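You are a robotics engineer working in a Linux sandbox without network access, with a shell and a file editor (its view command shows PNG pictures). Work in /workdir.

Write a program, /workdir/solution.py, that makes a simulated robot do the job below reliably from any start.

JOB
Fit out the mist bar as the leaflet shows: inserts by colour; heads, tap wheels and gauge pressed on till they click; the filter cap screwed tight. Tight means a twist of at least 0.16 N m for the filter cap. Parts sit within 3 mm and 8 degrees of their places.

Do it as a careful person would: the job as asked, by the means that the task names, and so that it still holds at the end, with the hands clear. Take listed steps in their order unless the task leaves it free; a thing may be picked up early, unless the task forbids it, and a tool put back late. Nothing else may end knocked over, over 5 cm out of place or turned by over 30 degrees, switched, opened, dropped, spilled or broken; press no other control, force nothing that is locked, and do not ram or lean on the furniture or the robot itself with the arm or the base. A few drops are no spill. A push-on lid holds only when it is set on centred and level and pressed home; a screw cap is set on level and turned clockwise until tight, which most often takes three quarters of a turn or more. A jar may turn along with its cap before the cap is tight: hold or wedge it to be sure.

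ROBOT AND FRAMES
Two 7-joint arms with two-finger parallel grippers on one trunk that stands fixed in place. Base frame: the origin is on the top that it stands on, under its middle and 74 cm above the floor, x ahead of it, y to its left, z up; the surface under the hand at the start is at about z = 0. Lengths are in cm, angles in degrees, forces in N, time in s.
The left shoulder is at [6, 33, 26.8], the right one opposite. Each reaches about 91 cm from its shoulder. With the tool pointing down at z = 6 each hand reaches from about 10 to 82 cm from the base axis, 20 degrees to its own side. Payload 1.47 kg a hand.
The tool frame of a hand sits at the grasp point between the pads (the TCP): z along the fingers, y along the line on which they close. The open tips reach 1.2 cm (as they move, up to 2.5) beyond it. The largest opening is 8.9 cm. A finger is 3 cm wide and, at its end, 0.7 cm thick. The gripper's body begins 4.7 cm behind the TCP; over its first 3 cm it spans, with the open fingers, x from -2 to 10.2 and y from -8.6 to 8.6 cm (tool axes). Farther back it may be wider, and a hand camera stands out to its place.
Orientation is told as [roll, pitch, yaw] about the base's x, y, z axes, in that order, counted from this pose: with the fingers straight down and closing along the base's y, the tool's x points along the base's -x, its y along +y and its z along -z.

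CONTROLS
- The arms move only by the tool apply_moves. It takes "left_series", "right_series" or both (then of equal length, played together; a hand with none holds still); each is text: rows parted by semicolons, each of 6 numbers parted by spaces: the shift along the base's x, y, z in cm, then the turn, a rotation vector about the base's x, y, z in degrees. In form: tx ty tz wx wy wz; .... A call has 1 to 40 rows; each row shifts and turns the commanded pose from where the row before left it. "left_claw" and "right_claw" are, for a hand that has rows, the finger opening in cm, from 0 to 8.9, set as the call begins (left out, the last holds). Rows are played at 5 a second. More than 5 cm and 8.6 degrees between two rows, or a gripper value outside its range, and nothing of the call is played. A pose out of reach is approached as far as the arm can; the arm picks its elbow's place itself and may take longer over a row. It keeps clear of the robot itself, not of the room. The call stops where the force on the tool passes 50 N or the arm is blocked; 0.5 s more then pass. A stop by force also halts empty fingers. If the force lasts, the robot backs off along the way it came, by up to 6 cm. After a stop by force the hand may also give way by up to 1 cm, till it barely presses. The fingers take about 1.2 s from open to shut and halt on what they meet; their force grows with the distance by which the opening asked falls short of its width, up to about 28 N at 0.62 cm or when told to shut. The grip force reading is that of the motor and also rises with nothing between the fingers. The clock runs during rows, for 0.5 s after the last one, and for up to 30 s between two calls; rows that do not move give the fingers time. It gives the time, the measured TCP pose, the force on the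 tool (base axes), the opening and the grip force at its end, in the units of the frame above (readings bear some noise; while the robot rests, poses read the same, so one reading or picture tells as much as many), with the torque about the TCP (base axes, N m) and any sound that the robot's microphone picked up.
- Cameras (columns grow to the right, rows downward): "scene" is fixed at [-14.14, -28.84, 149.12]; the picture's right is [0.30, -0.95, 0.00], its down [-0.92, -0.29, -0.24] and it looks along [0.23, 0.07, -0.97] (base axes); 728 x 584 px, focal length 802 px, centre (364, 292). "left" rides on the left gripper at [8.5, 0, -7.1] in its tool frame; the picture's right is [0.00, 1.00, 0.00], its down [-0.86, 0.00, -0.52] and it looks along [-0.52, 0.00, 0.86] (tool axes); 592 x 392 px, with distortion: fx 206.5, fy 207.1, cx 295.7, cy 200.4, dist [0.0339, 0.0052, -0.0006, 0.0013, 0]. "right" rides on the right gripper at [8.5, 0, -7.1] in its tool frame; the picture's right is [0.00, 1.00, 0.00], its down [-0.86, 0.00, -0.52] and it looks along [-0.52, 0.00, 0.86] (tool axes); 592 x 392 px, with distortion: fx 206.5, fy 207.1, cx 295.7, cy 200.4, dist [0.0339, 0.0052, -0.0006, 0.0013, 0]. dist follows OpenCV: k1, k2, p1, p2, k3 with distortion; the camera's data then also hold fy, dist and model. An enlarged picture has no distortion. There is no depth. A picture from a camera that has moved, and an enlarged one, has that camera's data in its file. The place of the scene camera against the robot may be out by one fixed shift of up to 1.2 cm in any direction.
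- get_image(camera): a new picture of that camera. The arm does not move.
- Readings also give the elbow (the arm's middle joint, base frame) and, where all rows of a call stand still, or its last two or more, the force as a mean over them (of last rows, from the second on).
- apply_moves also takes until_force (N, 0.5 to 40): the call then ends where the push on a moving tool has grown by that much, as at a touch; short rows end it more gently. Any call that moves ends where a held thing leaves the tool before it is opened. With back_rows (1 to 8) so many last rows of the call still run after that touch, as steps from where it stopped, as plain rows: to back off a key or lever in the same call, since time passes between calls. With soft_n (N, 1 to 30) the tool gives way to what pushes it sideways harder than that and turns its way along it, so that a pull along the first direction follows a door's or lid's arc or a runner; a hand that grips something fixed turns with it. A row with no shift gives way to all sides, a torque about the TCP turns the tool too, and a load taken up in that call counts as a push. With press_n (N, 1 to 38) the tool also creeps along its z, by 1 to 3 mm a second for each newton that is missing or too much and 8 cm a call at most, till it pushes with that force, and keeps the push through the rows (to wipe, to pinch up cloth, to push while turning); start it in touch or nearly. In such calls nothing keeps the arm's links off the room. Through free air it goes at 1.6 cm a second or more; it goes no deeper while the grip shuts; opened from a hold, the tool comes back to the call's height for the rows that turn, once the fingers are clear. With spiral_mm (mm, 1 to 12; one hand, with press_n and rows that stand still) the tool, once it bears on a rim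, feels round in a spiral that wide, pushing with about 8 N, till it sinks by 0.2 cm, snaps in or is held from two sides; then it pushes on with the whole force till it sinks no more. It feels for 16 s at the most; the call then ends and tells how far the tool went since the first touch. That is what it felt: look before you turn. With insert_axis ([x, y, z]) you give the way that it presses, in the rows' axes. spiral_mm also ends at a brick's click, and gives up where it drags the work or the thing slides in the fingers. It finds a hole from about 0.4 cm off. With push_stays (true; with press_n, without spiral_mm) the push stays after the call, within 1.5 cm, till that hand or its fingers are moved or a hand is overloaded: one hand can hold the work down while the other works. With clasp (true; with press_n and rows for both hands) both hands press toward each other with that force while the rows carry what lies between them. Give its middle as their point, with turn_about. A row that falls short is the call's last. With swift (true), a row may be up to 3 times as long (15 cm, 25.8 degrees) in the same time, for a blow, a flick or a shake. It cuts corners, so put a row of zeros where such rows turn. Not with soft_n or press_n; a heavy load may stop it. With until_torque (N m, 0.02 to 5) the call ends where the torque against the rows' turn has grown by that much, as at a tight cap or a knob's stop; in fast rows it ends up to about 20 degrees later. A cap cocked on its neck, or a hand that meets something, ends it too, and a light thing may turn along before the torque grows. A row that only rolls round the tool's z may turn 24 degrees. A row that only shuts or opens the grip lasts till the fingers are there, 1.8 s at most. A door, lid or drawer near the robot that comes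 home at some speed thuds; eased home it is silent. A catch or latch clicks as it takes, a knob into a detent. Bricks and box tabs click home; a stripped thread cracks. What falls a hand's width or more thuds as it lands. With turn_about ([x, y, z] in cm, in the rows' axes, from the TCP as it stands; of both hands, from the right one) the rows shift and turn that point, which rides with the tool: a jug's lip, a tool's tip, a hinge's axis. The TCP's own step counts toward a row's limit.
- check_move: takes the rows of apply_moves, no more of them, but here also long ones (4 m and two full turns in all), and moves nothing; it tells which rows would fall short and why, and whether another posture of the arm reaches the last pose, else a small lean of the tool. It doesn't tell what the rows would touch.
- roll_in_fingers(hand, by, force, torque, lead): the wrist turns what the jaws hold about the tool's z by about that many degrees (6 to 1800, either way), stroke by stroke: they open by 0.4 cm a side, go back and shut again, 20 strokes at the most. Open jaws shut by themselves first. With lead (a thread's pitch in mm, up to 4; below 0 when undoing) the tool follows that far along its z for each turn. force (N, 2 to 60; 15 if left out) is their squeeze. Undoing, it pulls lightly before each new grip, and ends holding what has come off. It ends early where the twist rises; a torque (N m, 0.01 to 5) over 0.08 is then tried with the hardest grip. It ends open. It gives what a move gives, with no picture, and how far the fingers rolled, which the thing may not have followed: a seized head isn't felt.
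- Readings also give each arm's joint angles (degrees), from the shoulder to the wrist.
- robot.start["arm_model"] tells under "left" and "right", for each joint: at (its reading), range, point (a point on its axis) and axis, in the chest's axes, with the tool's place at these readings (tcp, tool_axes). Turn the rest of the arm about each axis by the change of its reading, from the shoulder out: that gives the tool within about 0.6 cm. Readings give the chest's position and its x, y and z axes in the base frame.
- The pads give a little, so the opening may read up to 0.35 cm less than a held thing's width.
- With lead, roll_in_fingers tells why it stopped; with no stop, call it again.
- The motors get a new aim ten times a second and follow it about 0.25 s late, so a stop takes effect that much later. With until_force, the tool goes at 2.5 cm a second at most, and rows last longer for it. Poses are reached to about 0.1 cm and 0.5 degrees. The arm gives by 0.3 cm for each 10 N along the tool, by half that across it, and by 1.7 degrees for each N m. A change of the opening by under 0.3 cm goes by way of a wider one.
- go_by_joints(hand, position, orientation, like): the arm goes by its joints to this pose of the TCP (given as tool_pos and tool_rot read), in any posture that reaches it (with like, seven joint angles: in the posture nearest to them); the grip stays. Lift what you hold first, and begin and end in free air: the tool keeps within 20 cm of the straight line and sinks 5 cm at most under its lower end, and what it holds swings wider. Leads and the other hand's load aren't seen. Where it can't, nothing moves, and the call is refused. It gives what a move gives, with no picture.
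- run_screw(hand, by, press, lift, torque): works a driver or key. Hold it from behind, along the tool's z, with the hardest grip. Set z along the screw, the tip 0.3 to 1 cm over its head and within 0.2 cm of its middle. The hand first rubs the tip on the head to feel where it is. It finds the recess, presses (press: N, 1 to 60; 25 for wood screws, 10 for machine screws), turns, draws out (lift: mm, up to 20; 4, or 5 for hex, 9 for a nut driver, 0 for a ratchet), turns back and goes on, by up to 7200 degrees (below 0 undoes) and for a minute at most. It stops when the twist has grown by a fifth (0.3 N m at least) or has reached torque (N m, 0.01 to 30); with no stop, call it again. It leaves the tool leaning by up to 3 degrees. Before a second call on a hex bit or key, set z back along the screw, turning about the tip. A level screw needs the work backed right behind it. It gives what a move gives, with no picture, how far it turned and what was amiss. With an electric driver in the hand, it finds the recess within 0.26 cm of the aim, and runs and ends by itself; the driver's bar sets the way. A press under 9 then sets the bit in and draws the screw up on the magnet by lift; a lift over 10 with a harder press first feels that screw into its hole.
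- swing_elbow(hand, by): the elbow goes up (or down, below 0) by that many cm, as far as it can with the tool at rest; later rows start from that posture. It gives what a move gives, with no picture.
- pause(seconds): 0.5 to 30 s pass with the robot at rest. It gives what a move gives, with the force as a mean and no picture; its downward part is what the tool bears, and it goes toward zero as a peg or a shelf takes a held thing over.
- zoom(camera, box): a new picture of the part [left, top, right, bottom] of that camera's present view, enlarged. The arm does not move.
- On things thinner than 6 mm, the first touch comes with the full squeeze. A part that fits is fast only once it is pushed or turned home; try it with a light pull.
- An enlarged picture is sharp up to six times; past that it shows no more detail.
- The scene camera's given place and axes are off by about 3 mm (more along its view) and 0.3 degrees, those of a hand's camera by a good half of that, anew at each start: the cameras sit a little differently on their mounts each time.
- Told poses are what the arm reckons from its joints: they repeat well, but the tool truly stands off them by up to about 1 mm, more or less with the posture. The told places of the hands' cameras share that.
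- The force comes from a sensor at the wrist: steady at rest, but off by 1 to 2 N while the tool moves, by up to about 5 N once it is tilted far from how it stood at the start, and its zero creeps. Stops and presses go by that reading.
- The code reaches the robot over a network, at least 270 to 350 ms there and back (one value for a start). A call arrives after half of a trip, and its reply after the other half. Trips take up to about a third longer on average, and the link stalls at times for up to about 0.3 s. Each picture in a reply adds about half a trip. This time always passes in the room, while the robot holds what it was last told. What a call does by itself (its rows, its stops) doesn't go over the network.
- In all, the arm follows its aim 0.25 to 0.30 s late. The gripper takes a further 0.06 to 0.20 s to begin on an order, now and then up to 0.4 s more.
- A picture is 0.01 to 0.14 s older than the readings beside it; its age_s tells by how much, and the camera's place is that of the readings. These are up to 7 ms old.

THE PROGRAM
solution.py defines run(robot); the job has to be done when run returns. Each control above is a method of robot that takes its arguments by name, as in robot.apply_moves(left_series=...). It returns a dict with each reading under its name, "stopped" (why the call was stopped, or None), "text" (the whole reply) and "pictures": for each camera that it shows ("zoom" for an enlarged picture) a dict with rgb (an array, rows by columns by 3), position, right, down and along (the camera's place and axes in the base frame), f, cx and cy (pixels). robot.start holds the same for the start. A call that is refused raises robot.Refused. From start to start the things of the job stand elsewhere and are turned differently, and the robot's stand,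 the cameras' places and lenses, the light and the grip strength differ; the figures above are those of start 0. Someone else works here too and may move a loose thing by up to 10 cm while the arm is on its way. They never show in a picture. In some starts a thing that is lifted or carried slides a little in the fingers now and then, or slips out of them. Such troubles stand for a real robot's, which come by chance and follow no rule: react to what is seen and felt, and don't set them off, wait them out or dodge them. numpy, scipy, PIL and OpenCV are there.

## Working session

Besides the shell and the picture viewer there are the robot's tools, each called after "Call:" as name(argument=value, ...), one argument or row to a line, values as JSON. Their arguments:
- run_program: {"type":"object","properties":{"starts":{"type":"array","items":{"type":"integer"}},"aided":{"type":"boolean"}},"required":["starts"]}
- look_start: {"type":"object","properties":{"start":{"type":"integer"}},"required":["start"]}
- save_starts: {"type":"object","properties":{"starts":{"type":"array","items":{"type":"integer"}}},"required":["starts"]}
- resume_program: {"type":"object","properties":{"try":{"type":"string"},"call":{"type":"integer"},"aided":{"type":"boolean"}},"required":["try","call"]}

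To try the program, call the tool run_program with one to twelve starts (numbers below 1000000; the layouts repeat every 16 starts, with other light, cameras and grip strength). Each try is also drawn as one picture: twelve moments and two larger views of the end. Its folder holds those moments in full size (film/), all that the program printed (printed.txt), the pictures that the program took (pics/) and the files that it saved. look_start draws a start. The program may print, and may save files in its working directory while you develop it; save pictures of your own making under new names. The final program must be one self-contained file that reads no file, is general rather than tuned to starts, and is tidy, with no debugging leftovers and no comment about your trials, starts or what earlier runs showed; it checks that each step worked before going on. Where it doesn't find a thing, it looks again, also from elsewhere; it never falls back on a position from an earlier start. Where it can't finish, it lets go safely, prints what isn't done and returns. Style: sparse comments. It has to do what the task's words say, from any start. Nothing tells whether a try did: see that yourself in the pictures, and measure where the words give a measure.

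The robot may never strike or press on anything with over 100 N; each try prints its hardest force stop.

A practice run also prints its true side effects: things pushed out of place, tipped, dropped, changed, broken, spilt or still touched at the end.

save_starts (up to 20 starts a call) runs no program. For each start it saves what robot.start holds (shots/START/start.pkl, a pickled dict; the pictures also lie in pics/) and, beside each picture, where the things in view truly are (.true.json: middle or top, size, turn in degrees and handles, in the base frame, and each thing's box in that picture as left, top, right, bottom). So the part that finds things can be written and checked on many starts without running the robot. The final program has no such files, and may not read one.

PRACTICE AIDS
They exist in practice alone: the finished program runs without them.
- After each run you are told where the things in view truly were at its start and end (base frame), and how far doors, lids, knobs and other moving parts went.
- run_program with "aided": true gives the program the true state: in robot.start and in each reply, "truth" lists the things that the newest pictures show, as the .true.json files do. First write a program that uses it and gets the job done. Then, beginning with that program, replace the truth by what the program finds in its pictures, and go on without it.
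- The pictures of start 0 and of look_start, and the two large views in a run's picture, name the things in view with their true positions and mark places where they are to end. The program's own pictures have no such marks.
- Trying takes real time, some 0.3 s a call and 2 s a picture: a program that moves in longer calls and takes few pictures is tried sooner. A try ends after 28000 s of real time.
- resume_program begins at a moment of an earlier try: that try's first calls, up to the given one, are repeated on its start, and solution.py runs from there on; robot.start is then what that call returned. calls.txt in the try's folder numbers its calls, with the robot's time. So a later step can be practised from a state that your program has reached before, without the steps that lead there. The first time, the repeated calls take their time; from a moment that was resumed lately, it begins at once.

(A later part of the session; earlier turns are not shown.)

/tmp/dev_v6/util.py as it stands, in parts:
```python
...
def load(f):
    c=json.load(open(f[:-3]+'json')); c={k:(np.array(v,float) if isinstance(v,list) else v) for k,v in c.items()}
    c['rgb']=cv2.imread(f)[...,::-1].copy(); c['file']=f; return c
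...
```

```bash
cd /workdir/runs/024_start92; grep -n '!!' log.txt | head -3; L=$(grep -n '!!' log.txt | head -1 | cut -d: -f1); sed -n "$((L-25)),$((L+70))p" log.txt | cut -c1-330
```

```text
134:!! the left arm stopped on its way
135:!! the wheel is not where it should be
179:!! the left arm stopped on its way
  #101 173.6 L [26.80 40.32 3.91 154.20 0.20] F[0.2, 0.0, 0.0] g2.35 j[-14, -26, -8, 179, -8] {'left_claw': 0.0} 
pick  <wheel [26.82 40.29 1.76] l0.0 h-29 s0.91> <wheel y0.0> [] -> <left [26.83 40.28 3.91 154.29 0.00] gap4.0 fin0 e0 room3.88 held[0.00 0.00 2.15]>
  #103 177.8 L [36.86 4.00 9.19 94.40 0.00] F[0.5, 0.1, -0.2] g2.35 j[25, 4, 18, 137, -2]  
  #104 pic
fit_bar [<bar [41.19 4.35] 4.07> 0.89] [-0.17 0.26 0.09 -0.09 0.01 -0.01]
in_fingers <wheel [36.86 3.96 7.04] l0.2 h4 s0.00> -> <wheel [36.87 3.95 7.04] l0.2 h4 s1.00>
measure_held <wheel [0.05 -0.01 2.15] l180.0 h7 s1.00> tilt 0.0
  #105 180.1 L [36.77 4.12 7.72 94.40 -0.10] F[0.2, 0.1, 0.1] g2.35 j[25, 6, 18, 138, -3] {'until_force': 6} 
  #106 182.3 L [36.80 4.07 6.31 93.90 0.20] F[0.3, 0.2, 0.0] g2.35 j[25, 8, 18, 139, -4] {'until_force': 7} 
  #107 184.4 L [36.79 4.10 6.01 93.80 0.00] F[0.3, 0.1, 0.0] g2.35 j[25, 9, 18, 138, -5] {'until_force': 17} ['heard: snap', 'stopped in row 6 (left hand): the force on the tool changed by as much as was asked; the commanded pose now li']
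  #108 186.7 L [36.79 4.10 6.00 93.80 0.00] F[0.3, 0.2, -0.2] g3.27 j[25, 9, 18, 138, -5] {'left_claw': 3.25} 
fit  L <wheel y0.0> -> True
  #110 191.1 L [28.60 47.87 16.54 160.00 0.30] F[0.4, 0.3, 0.0] g3.27 j[-18, -38, -15, 160, -11]  
  #111 pic
locate <wheel [33.92 46.09 1.52] l0.5 h-83 s0.94> 1 -> <wheel [33.95 46.07 1.76] l0.0 h-48 s0.93>
hollowness None
hollowness 0.02
examine  L <wheel [34.02 46.02 1.77] l0.2 h86 s1.00> 159.95 False -> [<wheel [33.95 46.07 1.76] l0.0 h-48 s0.93> []]
  #113 194.6 L [34.00 46.07 6.65 159.90 -0.50] F[0.3, 0.2, -0.2] g3.97 j[-12, -12, -14, 161, -7] {'left_claw': 4.000001119063396} 
  #114 pic
locate <wheel [33.95 46.07 1.76] l0.0 h-48 s0.93> 2 -> <wheel [33.97 46.05 1.76] l0.0 h-44 s0.96>
  #115 198.2 L [33.98 46.10 3.95 159.90 0.00] F[0.2, 0.2, 0.0] g3.97 j[-11, -7, -15, 162, -4] {'until_force': 4} 
  #116 200.3 L [33.99 46.10 3.96 160.10 0.00] F[0.3, 0.2, -0.1] g2.35 j[-11, -7, -15, 162, -4] {'left_claw': 0.0} 
pick  <wheel [33.95 46.07 1.76] l0.0 h-48 s0.93> <wheel y4.4> [] -> <left [33.97 46.05 3.91 160.03 0.00] gap4.0 fin0 e0 room6.97 held[0.00 0.00 2.15]>
  #118 203.9 L [36.56 8.43 11.00 94.20 -0.10] F[-0.1, 0.2, -0.3] g0.00 j[24, -4, 15, 143, 1]  ['stopped in row 12 (left hand): the held thing left the tool; the commanded pose is now the measured one']
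!! the left arm stopped on its way
!! the wheel is not where it should be
  #120 206.0 L [36.47 15.94 23.92 90.10 6.90] F[0.1, 0.1, -0.1] g0.00 j[22, -26, 4, 141, 9]  
  #121 pic
glance  [36.56 8.43 11.00] -> None
  #123 211.2 L [21.16 54.08 15.82 180.70 0.30] F[0.0, 0.2, 0.0] g0.00 j[-33, -42, -22, 162, -17]  
  #124 pic
locate <wheel [26.83 54.34 0.87] l0.2 h-21 s0.96> 1 -> <wheel [26.83 54.34 0.86] l0.0 h-35 s1.00>
hollowness None
hollowness 0.01
examine  L <wheel [26.81 54.30 0.99] l0.0 h-46 s0.84> 180.68 False -> [<wheel [26.83 54.34 0.86] l0.0 h-35 s1.00> []]
  #126 214.7 L [26.82 54.33 5.74 180.70 -0.20] F[0.3, 0.0, -0.2] g4.00 j[-24, -14, -24, 163, -12] {'left_claw': 4.000000815401834} 
  #127 pic
locate <wheel [26.83 54.34 0.86] l0.0 h-35 s1.00> 2 -> <wheel [26.83 54.32 0.86] l0.0 h-62 s0.91>
  #128 218.3 L [26.86 54.38 2.95 180.70 0.10] F[0.2, 0.0, -0.1] g4.00 j[-22, -6, -26, 164, -7] {'until_force': 4} 
  #129 220.4 L [26.87 54.38 2.97 180.70 0.10] F[0.4, 0.1, 0.3] g2.35 j[-22, -6, -26, 164, -7] {'left_claw': 0.0} 
pick  <wheel [26.83 54.34 0.86] l0.0 h-35 s1.00> <wheel y4.4> [] -> <left [26.83 54.32 3.01 180.69 0.00] gap4.0 fin0 e0 room5.63 held[0.00 0.00 2.15]>
  #131 224.7 L [36.47 8.34 9.05 94.20 -0.20] F[0.2, 0.1, -0.2] g2.35 j[25, -1, 14, 144, 0]  
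  #132 pic
fit_bar [<bar [41.18 4.37] 4.09> 0.86] [-0.17 0.26 0.09 -0.10 -0.02 -0.03]
in_fingers <wheel [36.47 8.39 6.94] l0.2 h-86 s0.00> -> <wheel [36.47 8.39 6.94] l0.2 h-86 s1.00>
measure_held <wheel [-0.04 -0.00 2.11] l180.0 h11 s1.00> tilt 0.0
  #133 226.9 L [36.48 8.34 7.82 94.20 -0.20] F[0.3, 0.3, -0.2] g2.35 j[25, 1, 14, 144, 0] {'until_force': 6} 
  #134 229.3 L [36.48 8.45 6.27 94.20 0.50] F[0.2, 0.1, -0.4] g2.35 j[24, 3, 14, 145, -1] {'until_force': 7} 
  #135 231.2 L [36.49 8.46 6.00 94.20 0.20] F[-0.2, 0.4, 0.4] g2.35 j[24, 4, 14, 145, -1] {'until_force': 17} ['heard: snap', 'stopped in row 6 (left hand): the force on the tool changed by as much as was asked; the commanded pose now li']
  #136 233.3 L [36.49 8.46 6.00 94.20 0.20] F[0.3, 0.1, -0.1] g3.21 j[24, 4, 14, 145, -1] {'left_claw': 3.25} 
fit  L <wheel y4.4> -> True
  #138 241.8 L [40.28 21.83 16.18 200.20 0.10] F[0.1, -0.1, -0.2] g3.21 j[6, -16, 12, 145, 4]  
  #139 pic
locate <wheel [45.71 23.90 1.20] l90.3 h14 s0.87> 1 -> <wheel [45.71 23.90 1.20] l90.0 h14 s0.88>
  #141 246.4 L [42.08 22.99 18.40 13.85 -30.10] F[0.8, 0.2, -0.3] g3.21 j[23, -30, -3, 161, -39]  
  #142 pic
  #144 250.6 L [47.86 24.40 18.76 194.30 -25.10] F[-0.1, -0.1, -0.2] g3.21 j[5, 13, 2, 106, 8]  
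  #145 pic
locate <wheel [45.71 23.90 1.20] l90.0 h14 s0.88> 3 -> <wheel [45.71 23.90 1.20] l90.0 h14 s0.81>
hollowness 0.98
hollowness 0.02
examine  L <wheel [45.57 23.79 1.44] l90.0 h13 s0.80> 199.94 False -> [<wheel [45.71 23.90 1.20] l90.0 h14 s0.81> [  ]]
  #147 254.6 L [47.02 24.36 6.39 200.87 -15.10] F[0.0, 0.1, 0.0] g4.21 j[7, 15, 2, 126, 8] {'left_claw': 4.173054467635303} 
  #148 pic
locate <wheel [45.71 23.90 1.20] l90.0 h14 s0.81> 4 -> <wheel [45.71 23.90 1.20] l90.0 h14 s0.84>
  #149 258.9 L [47.02 24.45 3.05 200.87 -15.10] F[-0.1, 0.0, -0.1] g4.21 j[6, 19, 2, 127, 9] {'until_force': 4} 
  #150 261.0 L [47.03 24.45 3.05 200.90 -15.00] F[0.2, 0.0, 0.0] g2.35 j[6, 19, 2, 127, 9] {'left_claw': 0.0} 
pick  <wheel [45.71 23.90 1.20] l90.0 h14 s0.81> <wheel y8.8> [  ] -> <left [47.03 24.41 3.00 201.10 -15.00] gap4.2 fin75 e0 room0.48 held[-0.90 0.00 2.10]>
  #152 266.5 L [44.35 37.22 8.28 153.87 76.23] F[1.6, -0.1, -0.6] g2.35 j[-30, 51, -9, 153, -62]  ['the left forearm leant on something, up to 203 N', 'hardest press of base, trunk or arm so far: 191 N', 'stops so far: 1', 'stopped in row 13 (left hand): the arm was blocked (forearm on something outside); the commanded pose is n
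!! the left arm stopped on its way
  #154 270.0 L [42.85 37.92 7.48 155.98 75.13] F[1.6, -0.1, -0.6] g2.35 j[-50, 51, 3, 157, -66]  ['the left forearm leant on something, up to 76 N', 'hardest press of base, trunk or arm so far: 191 N', 'stops so far: 2', 'stopped in row 6 (left hand): the arm was blocked (forearm on something outside); the commanded pose is now 
!! the left arm stopped on its way
  #156 273.1 L [41.28 39.38 6.28 158.58 75.03] F[1.7, 0.1, -0.6] g2.35 j[-62, 55, 8, 158, -69]  ['the left forearm leant on something, up to 288 N', 'hardest press of base, trunk or arm so far: 191 N', 'stops so far: 3', 'stopped in row 6 (left hand): the arm was blocked (forearm on something outside); the commanded pose is now 
!! the left arm stopped on its way
  #158 276.0 L [40.30 41.36 5.17 130.81 75.40] F[1.4, -0.4, -0.6] g2.35 j[-60, 56, 1, 128, -107]  ['the left forearm leant on something, up to 135 N', 'hardest press of base, trunk or arm so far: 191 N', 'stops so far: 4', 'stopped in row 7 (left hand): the arm was blocked; the commanded pose is now the measured one']
!! the left arm stopped on its way
  #160 277.9 L [40.26 41.22 5.23 130.81 75.50] F[1.5, -0.4, -0.6] g2.35 j[-79, 60, 19, 127, -119]  ['the left wrist leant on something, up to 23 N', 'hardest press of base, trunk or arm so far: 191 N', 'stops so far: 5', 'stopped in row 1 (left hand): the arm was blocked (hand on something outside); the commanded pose is now the
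!! the left arm stopped on its way
  #162 280.8 L [38.70 42.77 5.01 133.91 75.60] F[1.7, -0.4, -0.6] g2.35 j[-82, 59, 17, 128, -119]  ['the left wrist leant on something, up to 39 N', 'hardest press of base, trunk or arm so far: 191 N', 'stops so far: 6', 'stopped in row 6 (left hand): the arm was blocked (hand on something outside); the commanded pose is now the
!! the left arm stopped on its way
  #164 283.6 L [37.16 44.20 4.77 136.99 75.20] F[1.6, -0.6, -0.4] g2.35 j[-85, 59, 16, 130, -119]  ['the left wrist leant on something, up to 45 N', 'hardest press of base, trunk or arm so far: 191 N', 'stops so far: 7', 'stopped in row 6 (left hand): the arm was blocked (hand on something outside); the commanded pose is now the
!! the left arm stopped on its way
  #166 285.2 L [37.03 44.12 4.84 137.00 75.20] F[1.4, -0.2, -0.5] g2.35 j[-87, 59, 17, 130, -120]  ['the left wrist leant on something, up to 36 N', 'hardest press of base, trunk or arm so far: 191 N', 'stops so far: 8', 'stopped in row 1 (left hand): the arm was blocked (hand on something outside); the commanded pose is now the
!! the left arm stopped on its way
  #168 288.1 L [35.52 45.56 5.11 140.09 75.90] F[1.4, -0.4, -0.2] g2.35 j[-90, 59, 16, 131, -121]  ['the left wrist leant on something, up to 73 N', 'hardest press of base, trunk or arm so far: 191 N', 'stops so far: 9, the hardest at 50 N', 'stopped in row 6 (left hand): the force on the tool passed its limit at 50 N (the readi
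!! the left arm stopped on its way
  #170 290.9 L [33.98 47.07 5.08 143.66 75.70] F[1.5, -0.2, -0.4] g2.35 j[-94, 58, 14, 132, -121]  ['the left forearm leant on something, up to 40 N', 'hardest press of base, trunk or arm so far: 191 N', 'stops so far: 10, the hardest at 50 N', 'stopped in row 6 (left hand): the arm was blocked (forearm on something outside); th
!! the left arm stopped on its way
  #172 293.9 L [44.39 37.74 6.41 155.30 75.50] F[2.6, 0.3, -2.5] g2.35 j[-88, 63, 30, 156, -70]  ['the left forearm leant on something, up to 228 N', 'hardest press of base, trunk or arm so far: 191 N', 'stops so far: 11, the hardest at 50 N', 'stopped in row 8 (left hand): the force on the tool passed its limit at 50 N (the rea
!! the left arm stopped on its way
  #174 297.1 L [29.43 47.10 5.09 147.67 74.80] F[1.7, -0.1, -0.5] g2.35 j[-100, 56, 10, 138, -124]  ['the left forearm leant on something, up to 175 N', 'hardest press of base, trunk or arm so far: 191 N', 'stops so far: 12, the hardest at 50 N', 'stopped in row 8 (left hand): the arm was blocked (forearm on something outside); 
!! the left arm stopped on its way
  #176 300.9 L [42.72 46.65 7.62 168.80 75.42] F[2.1, -0.1, -0.4] g2.35 j[-98, 59, 30, 157, -68]  ['the left forearm leant on something, up to 242 N', 'hardest press of base, trunk or arm so far: 191 N', 'stops so far: 13, the hardest at 50 N', 'stopped in row 7 (left hand): the arm was blocked (forearm on something outside); th
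!! the left arm stopped on its way
  #178 304.3 L [17.22 54.90 4.35 179.38 75.10] F[1.9, 0.0, -0.3] g2.35 j[-125, 56, 0, 140, -121]  ['the left forearm leant on something, up to 5 N', 'hardest press of base, trunk or arm so far: 191 N', 'stops so far: 13, the hardest at 50 N']
```

```bash
cd /workdir/runs; for s in 91 94 80; do echo == $s; grep -n -B6 -A3 '!!' 024_start$s/log.txt | grep -v ' check ' | cut -c1-260; done
```

```text
== 91
40-hollowness None
41-hollowness 0.02
42-examine  L <wheel [48.76 19.08 0.86] l0.2 h-37 s0.83> 116.97 False -> [<wheel [48.79 19.12 0.83] l5.7 h-94 s1.00> []]
43-  #55 83.9 L [48.76 18.85 5.73 85.70 -5.60] F[0.2, 0.5, 0.0] g3.96 j[0, 15, 20, 131, -17] {'left_claw': 4.0} 
44-  #56 pic
45-locate <wheel [48.79 19.12 0.83] l5.7 h-94 s1.00> 2 -> <wheel [48.79 19.12 0.83] l5.8 h-94 s0.46>
46:!! the wheel is not where it should be
47-  #58 88.9 L [48.87 26.50 24.04 90.02 7.00] F[0.1, 0.1, -0.3] g3.96 j[-10, -8, 14, 124, 10]  
48-  #59 pic
49-glance  [48.79 19.12 0.83] -> None
--
342-locate <red [21.01 -19.21 0.60] l90.0 h-6 s1.00> 3 -> <red [20.99 -19.20 0.60] l90.0 h-6 s0.99>
343-examine  R <red [21.04 -19.20 0.67] l90.0 h-6 s0.89> 174.42 False -> [<red [20.99 -19.20 0.60] l90.0 h-6 s0.99> [  ]]
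344-  #280 506.3 R [19.07 -19.04 5.20 174.50 75.10] F[0.7, -0.5, 0.6] g2.79 j[163, 20, -39, 169, -48] {'right_claw': 2.8} 
345-  #281 pic
346-locate <red [20.99 -19.20 0.60] l90.0 h-6 s0.99> 4 -> <red [21.01 -19.20 0.60] l90.0 h-6 s0.99>
347-  #282 510.2 R [19.05 -19.02 3.21 174.01 74.80] F[0.7, -0.7, 0.4] g2.79 j[163, 28, -37, 167, -45] {'until_force': 4} ['stopped in row 8 (right hand): the force on the tool changed by as much as was asked; the commanded pose now l']
348:!! the fingers did not get down around the red insert
349-  #284 517.2 R [30.00 -54.04 31.95 225.00 0.00] F[0.8, -0.6, 0.7] g2.79 j[65, -85, -42, 123, -54]  
350-  #285 520.3 R [30.04 -54.06 31.88 224.80 -0.20] F[0.6, -0.6, 0.7] g2.79 j[-40, -31, -1, 131, 0] {'hand': 'right', 'position': [30.0, -54.04, 31.95], 'orientation': [-0.1, 0.0, -135.0], 'like': [-41, -31, 0, 131, 0, 80, -86]} 
351-  #287 523.5 R [15.58 -17.21 15.35 159.30 0.40] F[0.9, -0.5, 0.5] g2.79 j[-2, -95, 49, 168, 50]  
--
370-  #308 551.5 R [19.14 -18.94 8.65 174.09 74.70] F[0.6, -0.8, 0.4] g2.79 j[121, 3, -2, 171, -54] {'right_claw': 2.800000070718217} ['right hand out of reach, approached as far as the arm can: row 21 (row 21: joint 7 at its end (1 is at the sho']
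371:!! the right arm stopped on its way
372-  #310 557.9 R [21.87 -20.12 18.24 257.80 0.30] F[0.8, -0.5, 0.5] g2.79 j[92, -78, -42, 164, -41]  
373-  #311 pic
374-locate <head [23.01 -14.42 3.22] l0.5 h75 s0.77> 1 -> <head [23.03 -14.35 3.60] l0.0 h-83 s0.94>
--
668-examine  R <red [20.99 -19.22 0.60] l90.0 h-6 s0.99> -5.74 True -> [<red [21.00 -19.22 0.60] l90.0 h-6 s0.97> [  ]]
669-  #549 1118.8 R [29.98 -54.11 32.03 224.80 0.30] F[0.3, -0.3, 0.1] g3.72 j[-74, -35, 24, 130, 14]  
670-  #551 1122.4 R [22.94 -19.35 5.15 354.67 75.00] F[0.1, -0.3, -0.1] g2.79 j[-20, 41, 35, 126, 6] {'right_claw': 2.800000070718217} 
671-  #552 pic
672-locate <red [21.00 -19.22 0.60] l90.0 h-6 s0.97> 4 -> <red [20.99 -19.23 0.60] l90.0 h-6 s0.98>
673-  #553 1125.9 R [22.93 -19.37 4.12 354.08 74.70] F[0.4, -0.5, 0.2] g2.79 j[-20, 42, 34, 126, 5] {'until_force': 4} ['stopped in row 6 (right hand): the force on the tool changed by as much as was asked; the commanded pose now l']
674:!! the fingers did not get down around the red insert
675-  #555 1130.5 R [30.00 -54.05 31.97 225.00 0.20] F[-0.3, -0.6, 0.0] g2.79 j[-75, -36, 24, 130, 14]  
676-  #557 1133.6 R [26.72 -19.73 15.25 354.20 0.10] F[-0.1, -0.5, 0.3] g2.79 j[0, -49, 33, 164, 27]  
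677-  #558 pic
== 94
437-measure_held <head [0.64 0.00 2.92] l70.0 h-0 s0.81> tilt 20.0
438-  #357 660.1 R [42.81 -31.93 4.05 180.63 19.70] F[4.8, 22.3, -11.7] g2.72 j[0, 0, -1, 165, -9] {'until_force': 2.5} ['stopped in row 11 (right hand): the force on the tool changed by as much as was asked; the commanded pose now ']
439-  #358 662.4 R [42.90 -33.45 4.57 179.10 20.00] F[0.0, 0.1, -0.1] g4.12 j[-1, -1, -2, 166, -9] {'right_claw': 4.12} 
440-  #360 665.0 R [38.76 -30.54 16.28 167.00 0.10] F[-0.1, -0.2, 0.1] g4.12 j[4, -23, 0, 151, 0]  
441-  #361 pic
442-locate <head [44.40 -31.90 1.52] l90.3 h1 s1.00> 1 -> <head [44.31 -31.81 2.30] l90.0 h-93 s0.23>
443:!! the head is not where it should be
444-  #363 670.1 R [44.43 -39.40 24.00 270.09 7.10] F[-0.1, 0.0, -0.2] g4.12 j[18, -17, -29, 130, -1]  
445-  #364 pic
446-glance  [44.40 -31.90 1.52] -> None
--
457-  #376 pic
458-locate <head [44.34 -33.68 2.30] l90.0 h-2 s0.96> 4 -> <head [44.33 -33.69 2.30] l90.0 h-2 s0.96>
459-  #377 691.5 R [44.66 -33.70 4.33 171.00 -30.10] F[-0.2, -0.4, -0.2] g4.71 j[4, 25, -8, 117, 6] {'until_force': 4} 
460-  #378 693.6 R [44.67 -33.71 4.35 171.00 -30.10] F[-0.1, -0.8, 0.3] g2.72 j[4, 25, -8, 117, 6] {'right_claw': 0.0} 
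461-pick  <head [44.34 -33.68 2.30] l90.0 h-2 s0.96> <head y4.4> [  ] -> <right [44.67 -33.74 4.30 171.19 -30.00] gap4.8 fin60 e0 room1.14 held[0.70 0.00 1.90]>
462-  #380 696.9 R [43.42 -34.36 13.78 198.79 34.90] F[-0.4, -0.6, -1.2] g0.00 j[28, -28, -36, 171, 14]  ['stopped in row 9 (right hand): the held thing left the tool; the commanded pose is now the measured one']
463:!! the right arm stopped on its way
464:!! the head is not where it should be
465-  #382 699.3 R [30.10 -53.95 32.06 225.30 0.20] F[0.0, 0.0, 0.0] g0.00 j[3, -39, -32, 130, -19]  
466-  #384 701.6 R [43.40 -41.78 23.97 269.89 6.70] F[-0.1, 0.0, 0.0] g0.00 j[27, -20, -39, 131, -7]  
467-  #385 pic
== 80
381-  #311 565.5 R [39.66 -14.38 7.13 262.90 0.30] F[-1.3, -0.3, 1.4] g2.75 j[18, 0, 11, 146, 0] {'until_force': 17} ['heard: snap', 'stopped in row 8 (right hand): the force on the tool changed by as much as was asked; the commanded pose now l']
382-  #312 567.7 R [39.66 -14.38 7.13 262.90 0.30] F[-0.6, 0.2, 0.4] g3.67 j[18, 0, 11, 146, 0] {'right_claw': 3.65} 
383-fit  R <head y0.0> -> True
384-  #314 571.9 R [20.03 -39.21 16.97 177.45 -15.20] F[-0.3, 0.7, 0.0] g3.67 j[-16, -54, -2, 166, -5]  
385-  #315 pic
386-locate <head [21.60 -39.50 1.27] l89.7 h-2 s0.56> 1 -> <head [21.62 -39.49 1.40] l90.0 h-1 s0.54>
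387:!! the head is not where it should be
388-  #317 577.0 R [21.47 -46.86 24.01 270.19 7.20] F[-0.6, 0.3, 0.1] g3.67 j[7, -68, -36, 152, -26]  
389-  #318 pic
390-glance  [21.60 -39.50 1.27] -> None
--
564-hollowness None
565-hollowness 0.01
566-examine  L <cap [52.78 21.11 2.06] l0.8 h-19 s0.91> 105.71 False -> [<cap [53.12 21.17 1.60] l0.0 h81 s0.68> []]
567-  #467 846.5 L [53.14 21.07 7.19 106.00 0.00] F[0.1, 1.0, -0.1] g6.56 j[7, 17, 7, 124, -3] {'left_claw': 6.520002786975582} 
568-  #468 pic
569-locate <cap [53.12 21.17 1.60] l0.0 h81 s0.68> 2 -> <cap [52.86 21.15 2.08] l14.5 h-1 s0.93>
570:!! the cap does not rest as it seemed to
571-  #470 850.4 L [47.06 21.15 16.89 179.60 0.00] F[0.2, 1.0, -0.5] g6.56 j[10, -4, 6, 132, 0]  
572-  #471 pic
573-locate <cap [53.09 21.11 2.00] l0.0 h-35 s1.00> 1 -> <cap [53.06 21.11 1.60] l0.0 h-7 s1.00>
```

```bash
cd /workdir/runs/024_start92; ls; ls film | head -20; sed -n '145,160p' calls.txt | cut -c1-900; sed -n '196,260p' log.txt | cut -c1-250
```

```text
calls.txt
film
film.png
log.txt
pics
printed.txt
solution.py
00_0s.png
01_33s.png
02_89s.png
03_114s.png
04_164s.png
05_231s.png
06_324s.png
07_452s.png
08_626s.png
09_733s.png
10_861s.png
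11_1012s.png
145 251.0 s zoom
146 252.7 s check_move
147 254.6 s apply_moves
148 254.9 s zoom
149 258.9 s apply_moves
150 261.0 s apply_moves
151 261.6 s check_move
152 266.5 s apply_moves
153 267.1 s check_move
154 270.0 s apply_moves
155 270.6 s check_move
156 273.1 s apply_moves
157 273.6 s check_move
158 276.0 s apply_moves
159 276.4 s check_move
160 277.9 s apply_moves
  #170 290.9 L [33.98 47.07 5.08 143.66 75.70] F[1.5, -0.2, -0.4] g2.35 j[-94, 58, 14, 132, -121]  ['the left forearm leant on something, up to 40 N', 'hardest press of base, trunk or arm so far: 191 N', 'stops so far: 10, the hardest at 50 N', 'stop
!! the left arm stopped on its way
  #172 293.9 L [44.39 37.74 6.41 155.30 75.50] F[2.6, 0.3, -2.5] g2.35 j[-88, 63, 30, 156, -70]  ['the left forearm leant on something, up to 228 N', 'hardest press of base, trunk or arm so far: 191 N', 'stops so far: 11, the hardest at 50 N', 'stopp
!! the left arm stopped on its way
  #174 297.1 L [29.43 47.10 5.09 147.67 74.80] F[1.7, -0.1, -0.5] g2.35 j[-100, 56, 10, 138, -124]  ['the left forearm leant on something, up to 175 N', 'hardest press of base, trunk or arm so far: 191 N', 'stops so far: 12, the hardest at 50 N', 'st
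!! the left arm stopped on its way
  #176 300.9 L [42.72 46.65 7.62 168.80 75.42] F[2.1, -0.1, -0.4] g2.35 j[-98, 59, 30, 157, -68]  ['the left forearm leant on something, up to 242 N', 'hardest press of base, trunk or arm so far: 191 N', 'stops so far: 13, the hardest at 50 N', 'stop
!! the left arm stopped on its way
  #178 304.3 L [17.22 54.90 4.35 179.38 75.10] F[1.9, 0.0, -0.3] g2.35 j[-125, 56, 0, 140, -121]  ['the left forearm leant on something, up to 5 N', 'hardest press of base, trunk or arm so far: 191 N', 'stops so far: 13, the hardest at 50 N']
  #179 pic
in_fingers <wheel [19.07 54.88 2.93] l0.2 h-129 s0.00> -> <wheel [19.05 54.80 2.84] l0.2 h-129 s1.00>
measure_held <wheel [-0.99 0.08 2.15] l105.0 h0 s1.00> tilt -15.0
  #180 306.9 L [16.90 55.29 3.68 179.60 74.40] F[2.1, 0.1, -0.2] g2.35 j[-125, 57, 0, 139, -121] {'until_force': 2.5} ['the left forearm leant on something, up to 32 N', 'hardest press of base, trunk or arm so far: 191 N', 'stops so far: 14, the hard
  #181 309.2 L [16.91 55.29 3.71 179.70 74.40] F[1.8, 0.2, 0.0] g3.75 j[-125, 57, 0, 139, -121] {'left_claw': 3.75} ['hardest press of base, trunk or arm so far: 191 N', 'stops so far: 14, the hardest at 50 N']
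  #183 315.4 L [29.90 53.98 31.96 135.10 0.00] F[0.5, -0.1, -0.2] g3.75 j[-138, -24, 74, 105, -157]  ['the left forearm leant on something, up to 8 N', 'hardest press of base, trunk or arm so far: 191 N', 'stops so far: 14, the hardest at 50 N']
  #184 321.9 L [29.87 54.06 31.95 135.30 -0.20] F[0.3, 0.2, -0.2] g3.75 j[-41, -31, 0, 130, 0] {'hand': 'left', 'position': [29.9, 53.98, 31.96], 'orientation': [0.2, 0.0, 135.1], 'like': [-41, -31, 0, 131, 0, 80, -86]} ['hardest press of base, trunk
  #186 324.4 R [32.56 -26.99 17.29 263.00 -0.20] F[0.3, -0.1, -0.1] g8.88 j[12, -38, 1, 159, 1]  ['hardest press of base, trunk or arm so far: 191 N', 'stops so far: 14, the hardest at 50 N']
  #187 pic
locate <red [33.01 -21.50 1.95] l0.3 h-98 s0.92> 1 -> <red [33.02 -21.44 2.40] l0.0 h14 s0.94>
examine  R <red [33.01 -21.45 2.40] l0.2 h-45 s0.87> 263.17 False -> [<red [33.02 -21.44 2.40] l0.0 h14 s0.94> []]
  #189 328.4 R [33.01 -21.46 7.89 263.50 0.30] F[0.3, 0.0, -0.4] g2.81 j[16, -18, 8, 163, 5] {'right_claw': 2.8000005099563157} ['hardest press of base, trunk or arm so far: 191 N', 'stops so far: 14, the hardest at 50 N']
  #190 pic
locate <red [33.02 -21.44 2.40] l0.0 h14 s0.94> 2 -> <red [33.01 -21.41 2.40] l0.0 h-111 s0.98>
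  #191 332.3 R [33.02 -21.44 5.44 263.00 -0.10] F[0.2, 0.6, -0.2] g2.81 j[16, -13, 8, 164, 4] {'until_force': 4} ['hardest press of base, trunk or arm so far: 191 N', 'stops so far: 14, the hardest at 50 N']
  #192 334.4 R [33.02 -21.44 5.44 263.00 -0.10] F[0.3, 0.6, -0.1] g1.19 j[16, -13, 8, 164, 4] {'right_claw': 0.0} ['hardest press of base, trunk or arm so far: 191 N', 'stops so far: 14, the hardest at 50 N']
pick  <red [33.02 -21.44 2.40] l0.0 h14 s0.94> <red y-8.8> [] -> <right [33.01 -21.41 5.37 263.24 0.00] gap2.8 fin0 e0 room3.59 held[0.00 0.00 2.97]>
  #194 337.4 R [41.88 -4.45 10.97 274.50 0.10] F[0.3, 0.1, 0.2] g1.19 j[23, 8, 16, 129, -3]  ['hardest press of base, trunk or arm so far: 191 N', 'stops so far: 14, the hardest at 50 N']
  #195 pic
fit_bar [<bar [41.09 4.48] 3.91> 0.94] [-0.08 -0.00 -0.23 0.08 0.15 0.04]
in_fingers <red [41.87 -4.41 7.93] l0.1 h-40 s0.00> -> <red [41.78 -4.40 7.93] l0.1 h-42 s0.91>
measure_held <red [0.05 -0.09 3.04] l180.0 h-163 s0.91> tilt -0.0
  #196 339.7 R [41.81 -4.38 9.66 274.00 0.00] F[0.1, 0.4, -0.1] g1.19 j[23, 9, 16, 130, -4] {'until_force': 6} ['hardest press of base, trunk or arm so far: 191 N', 'stops so far: 14, the hardest at 50 N']
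  #197 341.8 R [41.73 -4.32 8.21 274.00 0.00] F[0.1, 0.4, -0.1] g1.19 j[23, 11, 16, 130, -5] {'until_force': 3.5} ['hardest press of base, trunk or arm so far: 191 N', 'stops so far: 14, the hardest at 50 N']
  #198 343.6 R [41.74 -4.30 7.55 274.00 -0.20] F[0.5, 0.3, 0.7] g1.19 j[23, 12, 16, 130, -6] {'until_force': 3.5} ['hardest press of base, trunk or arm so far: 191 N', 'stops so far: 14, the hardest at 50 N', 'stopped in row 5 (right hand): the force
  #199 345.7 R [41.74 -4.30 7.54 274.00 -0.20] F[0.3, 0.4, -0.2] g2.08 j[23, 12, 16, 130, -6] {'right_claw': 2.09} ['hardest press of base, trunk or arm so far: 191 N', 'stops so far: 14, the hardest at 50 N']
  #200 347.0 R [41.73 -4.28 10.60 274.00 0.10] F[0.0, 0.0, 0.0] g2.08 j[23, 8, 16, 129, -3]  ['hardest press of base, trunk or arm so far: 191 N', 'stops so far: 14, the hardest at 50 N']
  #201 349.0 R [41.72 -4.30 10.59 274.00 0.00] F[0.0, 0.0, 0.1] g0.00 j[23, 8, 16, 129, -3] {'right_claw': 0.0} ['hardest press of base, trunk or arm so far: 191 N', 'stops so far: 14, the hardest at 50 N']
  #202 352.2 R [41.74 -4.30 8.44 273.90 0.00] F[0.0, 0.5, 0.6] g0.00 j[23, 11, 16, 130, -4] {'until_force': 3} ['hardest press of base, trunk or arm so far: 191 N', 'stops so far: 14, the hardest at 50 N', 'stopped in row 12 (right hand): the force o
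press  R <red y-8.8> 3 -> 0.00
fit  R <red y-8.8> -> True
  #204 356.7 R [32.09 -18.94 17.11 261.50 0.10] F[0.1, 0.2, -0.2] g0.00 j[18, -32, 10, 155, 6]  ['hardest press of base, trunk or arm so far: 191 N', 'stops so far: 14, the hardest at 50 N']
  #205 pic
locate <blue [33.10 -13.28 1.95] l0.3 h-97 s0.71> 1 -> <blue [33.11 -13.21 2.40] l0.0 h-180 s0.96>
examine  R <blue [33.12 -13.23 2.35] l0.6 h94 s0.66> 261.10 False -> [<blue [33.11 -13.21 2.40] l0.0 h-180 s0.96> []]
  #207 361.2 R [33.12 -13.23 7.88 260.90 -0.20] F[0.4, 0.1, -0.3] g2.81 j[20, -10, 17, 155, 5] {'right_claw': 2.800002419968709} ['hardest press of base, trunk or arm so far: 191 N', 'stops so far: 14, the hardest at 50 N']
  #208 pic
locate <blue [33.11 -13.21 2.40] l0.0 h-180 s0.96> 2 -> <blue [33.11 -13.20 2.40] l0.0 h-143 s0.99>
  #209 365.1 R [33.12 -13.18 5.35 260.90 0.30] F[0.2, 0.1, 0.0] g2.81 j[19, -5, 18, 156, 4] {'until_force': 4} ['hardest press of base, trunk or arm so far: 191 N', 'stops so far: 14, the hardest at 50 N']
  #210 367.2 R [33.12 -13.19 5.36 260.90 0.30] F[0.2, 0.2, 0.0] g1.19 j[19, -5, 18, 156, 4] {'right_claw': 0.0} ['hardest press of base, trunk or arm so far: 191 N', 'stops so far: 14, the hardest at 50 N']
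pick  <blue [33.11 -13.21 2.40] l0.0 h-180 s0.96> <blue y-4.4> [] -> <right [33.11 -13.20 5.37 261.15 0.00] gap2.8 fin0 e0 room2.75 held[0.00 0.00 2.97]>
  #212 370.2 R [41.59 0.08 10.94 274.30 -0.10] F[0.2, 0.6, 0.0] g1.19 j[23, 13, 20, 123, -7]  ['hardest press of base, trunk or arm so far: 191 N', 'stops so far: 14, the hardest at 50 N']
  #213 pic
fit_bar [<bar [41.08 4.47] 3.92> 0.95] [-0.08 -0.02 -0.21 0.06 0.16 0.05]
in_fingers <blue [41.61 0.05 7.98] l0.3 h166 s0.00> -> <blue [41.52 0.03 7.98] l0.3 h166 s0.88>
measure_held <blue [-0.04 -0.09 2.96] l180.0 h-82 s0.88> tilt 0.0
  #214 372.6 R [41.49 0.06 9.60 274.30 0.10] F[0.3, 0.5, -0.1] g1.19 j[23, 14, 20, 124, -7] {'until_force': 6} ['hardest press of base, trunk or arm so far: 191 N', 'stops so far: 14, the hardest at 50 N']
  #215 374.7 R [41.44 0.14 8.07 273.90 0.10] F[-0.3, 0.5, 0.0] g1.19 j[24, 16, 20, 124, -8] {'until_force': 3.5} ['hardest press of base, trunk or arm so far: 191 N', 'stops so far: 14, the hardest at 50 N']
  #216 376.6 R [41.44 0.15 7.46 273.90 0.10] F[-0.1, 0.5, 0.5] g1.19 j[24, 17, 20, 124, -8] {'until_force': 3.5} ['hardest press of base, trunk or arm so far: 191 N', 'stops so far: 14, the hardest at 50 N', 'stopped in row 5 (right hand): the force 
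  #217 378.7 R [41.44 0.15 7.45 273.90 0.10] F[0.2, 0.4, 0.0] g2.08 j[24, 17, 20, 124, -8] {'right_claw': 2.09} ['hardest press of base, trunk or arm so far: 191 N', 'stops so far: 14, the hardest at 50 N']
  #218 380.0 R [41.46 0.20 10.68 273.80 0.10] F[0.2, 0.4, 0.2] g2.08 j[23, 13, 21, 123, -6]  ['hardest press of base, trunk or arm so far: 191 N', 'stops so far: 14, the hardest at 50 N']
  #219 381.9 R [41.46 0.20 10.66 273.90 0.10] F[0.3, 0.6, 0.1] g0.00 j[23, 13, 21, 123, -6] {'right_claw': 0.0} ['hardest press of base, trunk or arm so far: 191 N', 'stops so far: 14, the hardest at 50 N']
  #220 385.0 R [41.46 0.18 8.45 273.90 0.10] F[-0.1, 0.2, 0.5] g0.00 j[23, 16, 20, 124, -8] {'until_force': 3} ['hardest press of base, trunk or arm so far: 191 N', 'stops so far: 14, the hardest at 50 N', 'stopped in row 11 (right hand): the force o
press  R <blue y-4.4> 3 -> 0.01
fit  R <blue y-4.4> -> True
  #222 390.1 R [23.06 -16.20 16.23 279.00 -0.10] F[0.0, 0.9, -0.2] g0.00 j[29, -47, 16, 165, 13]  ['hardest press of base, trunk or arm so far: 191 N', 'stops so far: 14, the hardest at 50 N']
```

View /workdir/runs/024_start92/film.png

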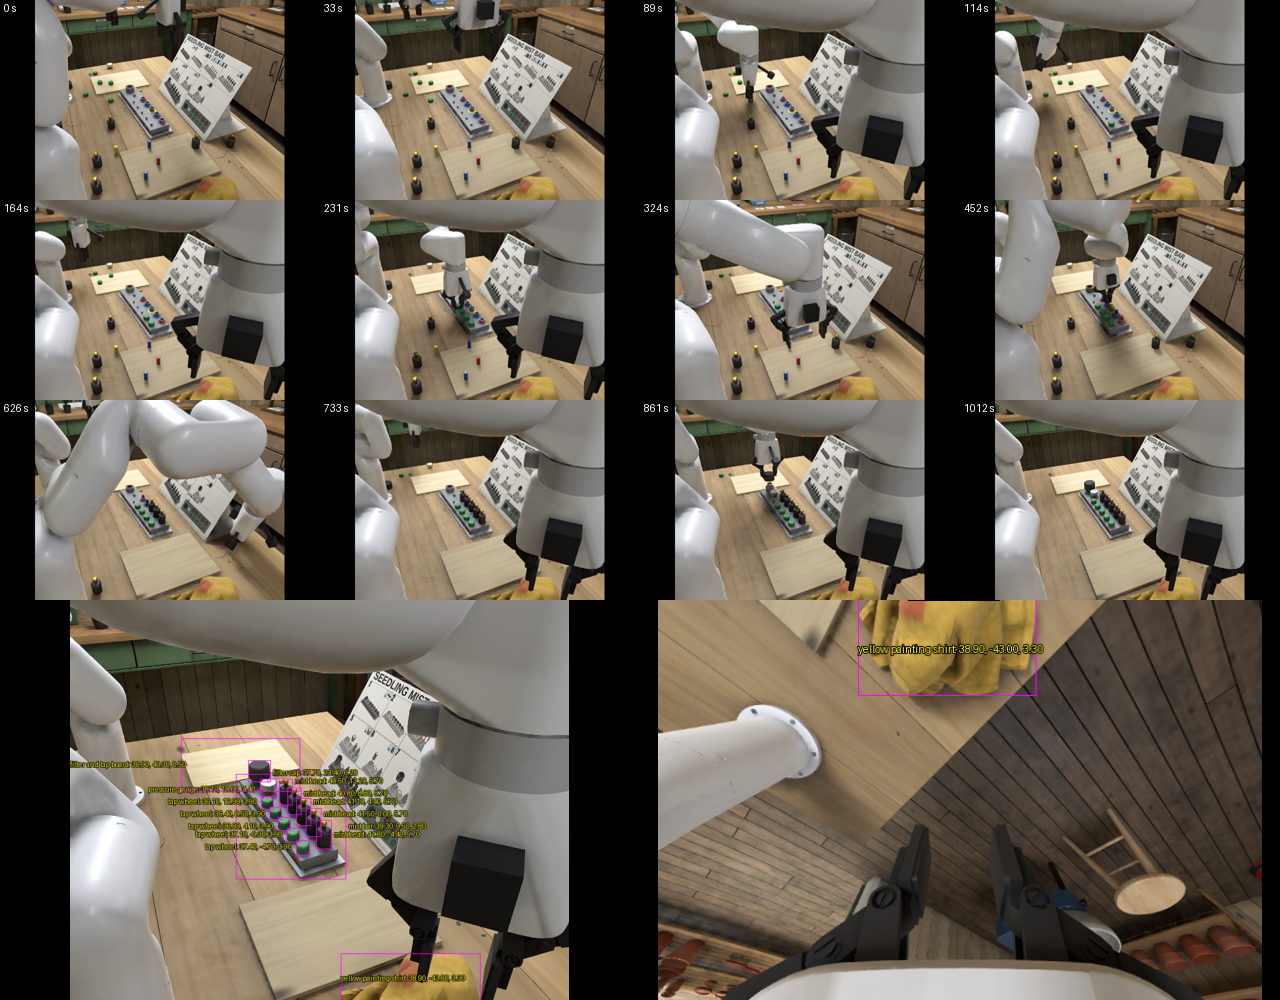

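```bash
cd /workdir; cat dev/mock.py; python3 -c "
import pickle,glob
f=sorted(glob.glob('shots/*/start.pkl'))[0]
s=pickle.load(open(f,'rb'))
import pprint; pprint.pprint(s['arm_model'])"
```

```text
import sys,pickle,os,time,copy
os.chdir('/tmp'); exec(open('/workdir/solution.py').read())
k=int(sys.argv[1]); SLIP=float(sys.argv[2]) if len(sys.argv)>2 else 0; rng=np.random.default_rng(int(sys.argv[3]) if len(sys.argv)>3 else 0)
_log=open(f'/tmp/mock{k}.txt','w')
Wd=pickle.load(open(f'/workdir/dev/worlds/{k}.pkl','rb')); BAR=Bar(*Wd['bar']); W=[Solid(*p,1.0) for p in Wd['parts']]; DONE=[]
class Mock:
    class Refused(Exception): pass
    def __init__(s):
        s.start=pickle.load(open(f'/workdir/shots/{k}/start.pkl','rb')); s.st={a:b for a,b in s.start.items() if a!='pictures'}; s.pics=0
        s.A={n:Arm(s,n) for n in ('left','right')}; s.held={n:None for n in s.A}
        for n,a in s.A.items(): a.state=s.st
        s.wound={n:a.pose[3] for n,a in s.A.items()}
    def put(s,n,p,R):
        a=s.A[n]; s.st[n+'_tool_pos']=list(p); s.st[n+'_tool_rot']=list(Rotation.from_matrix(R@TOOL_DOWN).as_euler('xyz',degrees=True))
        s.wound[n]+=turned(bearing(R[:,1])-90-s.wound[n]); tw=s.wound[n]-a.azimuth(p)
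        if not 0<tw<360: print('TWIST',tw)
        s.st[n+'_elbow']=list(a.base+50*UP); s.st[n+'_joint angles']=[0]*6+[(tw-180)*a.side]
        if s.held[n]:
            w,h=s.held[n]; c=h.moved(R,p); w.centre,w.axis=c.centre,c.axis
    def drop(s,n,far=0):
        w,_=s.held[n]; s.held[n]=None
        on=BAR.blocks()[1].distance(w.centre*[1,1,0])<0
        if on and not far: DONE.append(w); return
        if far:
            while True:
                c=w.centre+rng.normal(0,far,3); far+=.3
                if all(b.distance(c*[1,1,0])>3 for b in BAR.blocks()+find_leaflet()+find_cloth()) and all(flat(c,q.centre)>4 for q in W if q is not w): break
            w.centre=c; w.axis=[UP,heading(rng.uniform(0,360)),-UP if w.kind in ('wheel','cap','gauge') else UP][rng.integers(3)]
        w.axis=UP*np.sign(w.axis[2]) if abs(w.axis[2])>.7 else heading(bearing(w.axis)); w.centre[2]=w.depth
        if w.kind in INSERTS+('screen',) and w.axis[2]<0: w.axis=-w.axis
    def apply_moves(s,**o):
        n='left' if 'left_series' in o else 'right'; a=s.A[n]; rows=np.array([r.split() for r in o[n+'_series'].split(';')],float); text=''; stop=None
        f=3 if o.get('swift') else 1
        assert len(rows)<=40 and np.linalg.norm(rows[:,:3],axis=1).max()<=5*f and all(np.linalg.norm(r[3:])<=(8.6*f if r[:5].any() else 24*f) for r in rows),rows
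        if n+'_claw' in o:
            g=o[n+'_claw']
            if s.held[n] and g>a.gap: s.drop(n)
            elif g<a.gap and not s.held[n]:
                for w in W:
                    if w.distance(a.position+a.rotation[:,2]*1.8)<1.0 and g<2*w.shape.radius<a.gap: s.held[n]=(w,w.moved(a.rotation.T,-a.position@a.rotation)); g=2*w.shape.radius-.1; DONE[:]=[d for d in DONE if d is not w]; break
            s.st[n+'_finger_gap']=g
        for r in rows:
            s.st['clock']+=max(.2,np.linalg.norm(r[:3])/2.5 if 'until_force' in o else 0)
            s.put(n,a.position+r[:3],spin(np.radians(r[3:]))@a.rotation)
            if s.held[n]:
                w=s.held[n][0]; on=BAR.blocks()[1].distance(w.centre*[1,1,0])<0; fl=(5.3 if w.kind=='cap' else 3) if on else 0
                if r[2]<-.01 and w.centre[2]-w.depth<fl:
                    s.put(n,a.position+UP*(fl-w.centre[2]+w.depth),a.rotation); stop='touch'; text='heard: snap'*int(on and w.kind in ('wheel','head','gauge')); break
                if o.get('swift') and rng.random()<SLIP: print('SLIP',w.kind); s.drop(n,2); s.st[n+'_finger_gap']=0; stop='left the tool'; break
            elif 'until_force' in o and a.gap<.3 and r[2]<0:
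                tops=[w.centre[2]+w.depth for w in DONE if flat(w.centre,a.position)<1]
                if tops and a.position[2]-2.44<max(tops): s.put(n,a.position+UP*(max(tops)+2.44-a.position[2]),a.rotation); stop='touch'; break
            if o.get('swift'):
                c=a.clearance(a.pose,a.gap,[w for w in W if not s.held[n] or w is not s.held[n][0]]+BAR.blocks()+find_leaflet()+find_cloth())
                if c<-.15: print('NEAR',n,a.pose.round(1),round(c,2))
        s.st['clock']=round(s.st['clock']+.9,1)
        return dict(copy.deepcopy(s.st),stopped=stop,text=text)
    def roll_in_fingers(s,hand,**o):
        a=s.A[hand]
        if s.held[hand]: s.put(hand,a.position-UP*.7,a.rotation); s.drop(hand)
        s.st[hand+'_finger_gap']=7.2; s.st['clock']+=30
        return dict(copy.deepcopy(s.st),stopped=None,text='stopped: the twist at the wrist rose to the torque asked for')
    def go_by_joints(s,**o): return dict(copy.deepcopy(s.st),stopped=None,text='')
    def check_move(s,**o): return dict(text='')
    def zoom(s,camera,box):
        a=s.A[camera]; ax=a.mount_axes@a.rotation.T; z=592/(box[2]-box[0]); s.pics+=1; s.st['clock']+=.5
        return dict(pictures=dict(zoom=dict(rgb=np.zeros((392,592,3),'u1'),f=a.lens.f[0]*z,cx=(a.lens.c[0]-box[0])*z,cy=(a.lens.c[1]-box[1])*z,position=a.position+a.rotation@a.mount,right=ax[0],down=ax[1],along=ax[2])))
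def cp(w,score=.9): return Solid(w.kind,w.centre.copy(),w.axis.copy(),score)
def sees(v,w): return v.inside(v.project(w.centre),10)
find_bar=lambda v:BAR; fit_bar=lambda *a,**k:(BAR,1.0)
_L=[Block(c) for c in Wd['leaf']]; _C=[Block(r-UP,r+2*UP,0.5*(r+r.mean(0))+9*UP,give=4) for c in Wd['cloth'] for q in [c[:len(c)//3]+UP] for r in [q-1.1*unit(q-q.mean(0))]]
find_leaflet=lambda *a:_L; find_cloth=lambda *a:_C
def find_parts(views,*a): return [cp(w) for w in W if w not in DONE and w.centre[2]<4 and any(sees(v,w) for v in views)]
def match(s,views,span): return cp(s,-1 if not sees(views[0],s) else float(any(w.kind==s.kind and flat(w.centre,s.centre)<1 for w in W)))
locate=lambda s,v:fit_solid(s,v)
def fit_solid(s,views,*a,**k):
    w=min((w for w in W if w.kind==s.kind),key=lambda w:np.linalg.norm(w.centre-s.centre))
    return cp(w) if np.linalg.norm(w.centre-s.centre)<1.2 else cp(s,0.1)
hollowness=lambda s,v,h:None if h==0 else 0; roughness=lambda v,p:np.zeros(len(p))
if os.path.exists('/workdir/dev/mock_extra.py'): exec(open('/workdir/dev/mock_extra.py').read())
t0=time.time(); m=Mock(); run(m)
print(f'layout {k}: fitted {len(DONE)} calls {_n[0]} pics {m.pics} clock {m.st["clock"]:.0f} cpu {time.time()-t0:.0f}')
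{'left': {'at': [32.44, -9.87, 6.91, 110.55, 1.23, 79.25, -140.93],
          'axis': [[0.0, 0.0, -1.0],
                   [0.5365, 0.8439, 0.0],
                   [0.1447, -0.092, -0.9852],
                   [0.6326, 0.7742, 0.0206],
                   [-0.7632, 0.6187, 0.1864],
                   [0.6297, 0.7769, -0.0004],
                   [0.0002, 0.0003, 1.0]],
          'point': [[6.0, 33.0, 0.0],
                    [6.0, 33.0, 0.0],
                    [1.76, 35.69, 28.87],
                    [5.75, 32.41, 29.76],
                    [32.91, 10.18, 30.99],
                    [32.91, 10.18, 30.99],
                    [38.82, 5.39, 21.29]],
          'range': [[-175.0, 175.0],
                    [-116.0, 118.0],
                    [-175.0, 175.0],
                    [-3.0, 181.0],
                    [-175.0, 175.0],
                    [-95.0, 178.0],
                    [-175.0, 175.0]],
          'slides': [False, False, False, False, False, False, False],
          'tcp': [38.81, 5.39, 6.31],
          'tool_axes': [[-1.0, -0.0008, 0.0002],
                        [-0.0008, 1.0, -0.0003],
                        [-0.0002, -0.0003, -1.0]]},
 'right': {'at': [-55.9, -26.72, 42.65, 128.97, 18.66, 72.24, 157.69],
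           'axis': [[0.0, 0.0, 1.0],
                    [0.8281, 0.5606, 0.0],
                    [-0.2521, 0.3724, 0.8932],
                    [0.2698, 0.9135, -0.3047],
                    [0.881, -0.3618, -0.3047],
                    [0.3799, 0.925, 0.0001],
                    [0.0003, 0.0, -1.0]],
           'point': [[6.0, -33.0, 0.0],
                     [6.0, -33.0, 0.0],
                     [-1.39, -22.09, 26.17],
                     [3.49, -22.95, 27.91],
                     [36.68, -33.9, 24.47],
                     [36.68, -33.9, 24.47],
                     [43.71, -36.79, 14.77]],
           'range': [[-175.0, 175.0],
                     [-116.0, 118.0],
                     [-175.0, 175.0],
                     [-3.0, 181.0],
                     [-175.0, 175.0],
                     [-95.0, 178.0],
                     [-175.0, 175.0]],
           'slides': [False, False, False, False, False, False, False],
           'tcp': [43.72, -36.79, -0.21],
           'tool_axes': [[-1.0, 0.0003, -0.0003],
                         [0.0003, 1.0, 0.0],
                         [0.0003, 0.0, -1.0]]}}
```

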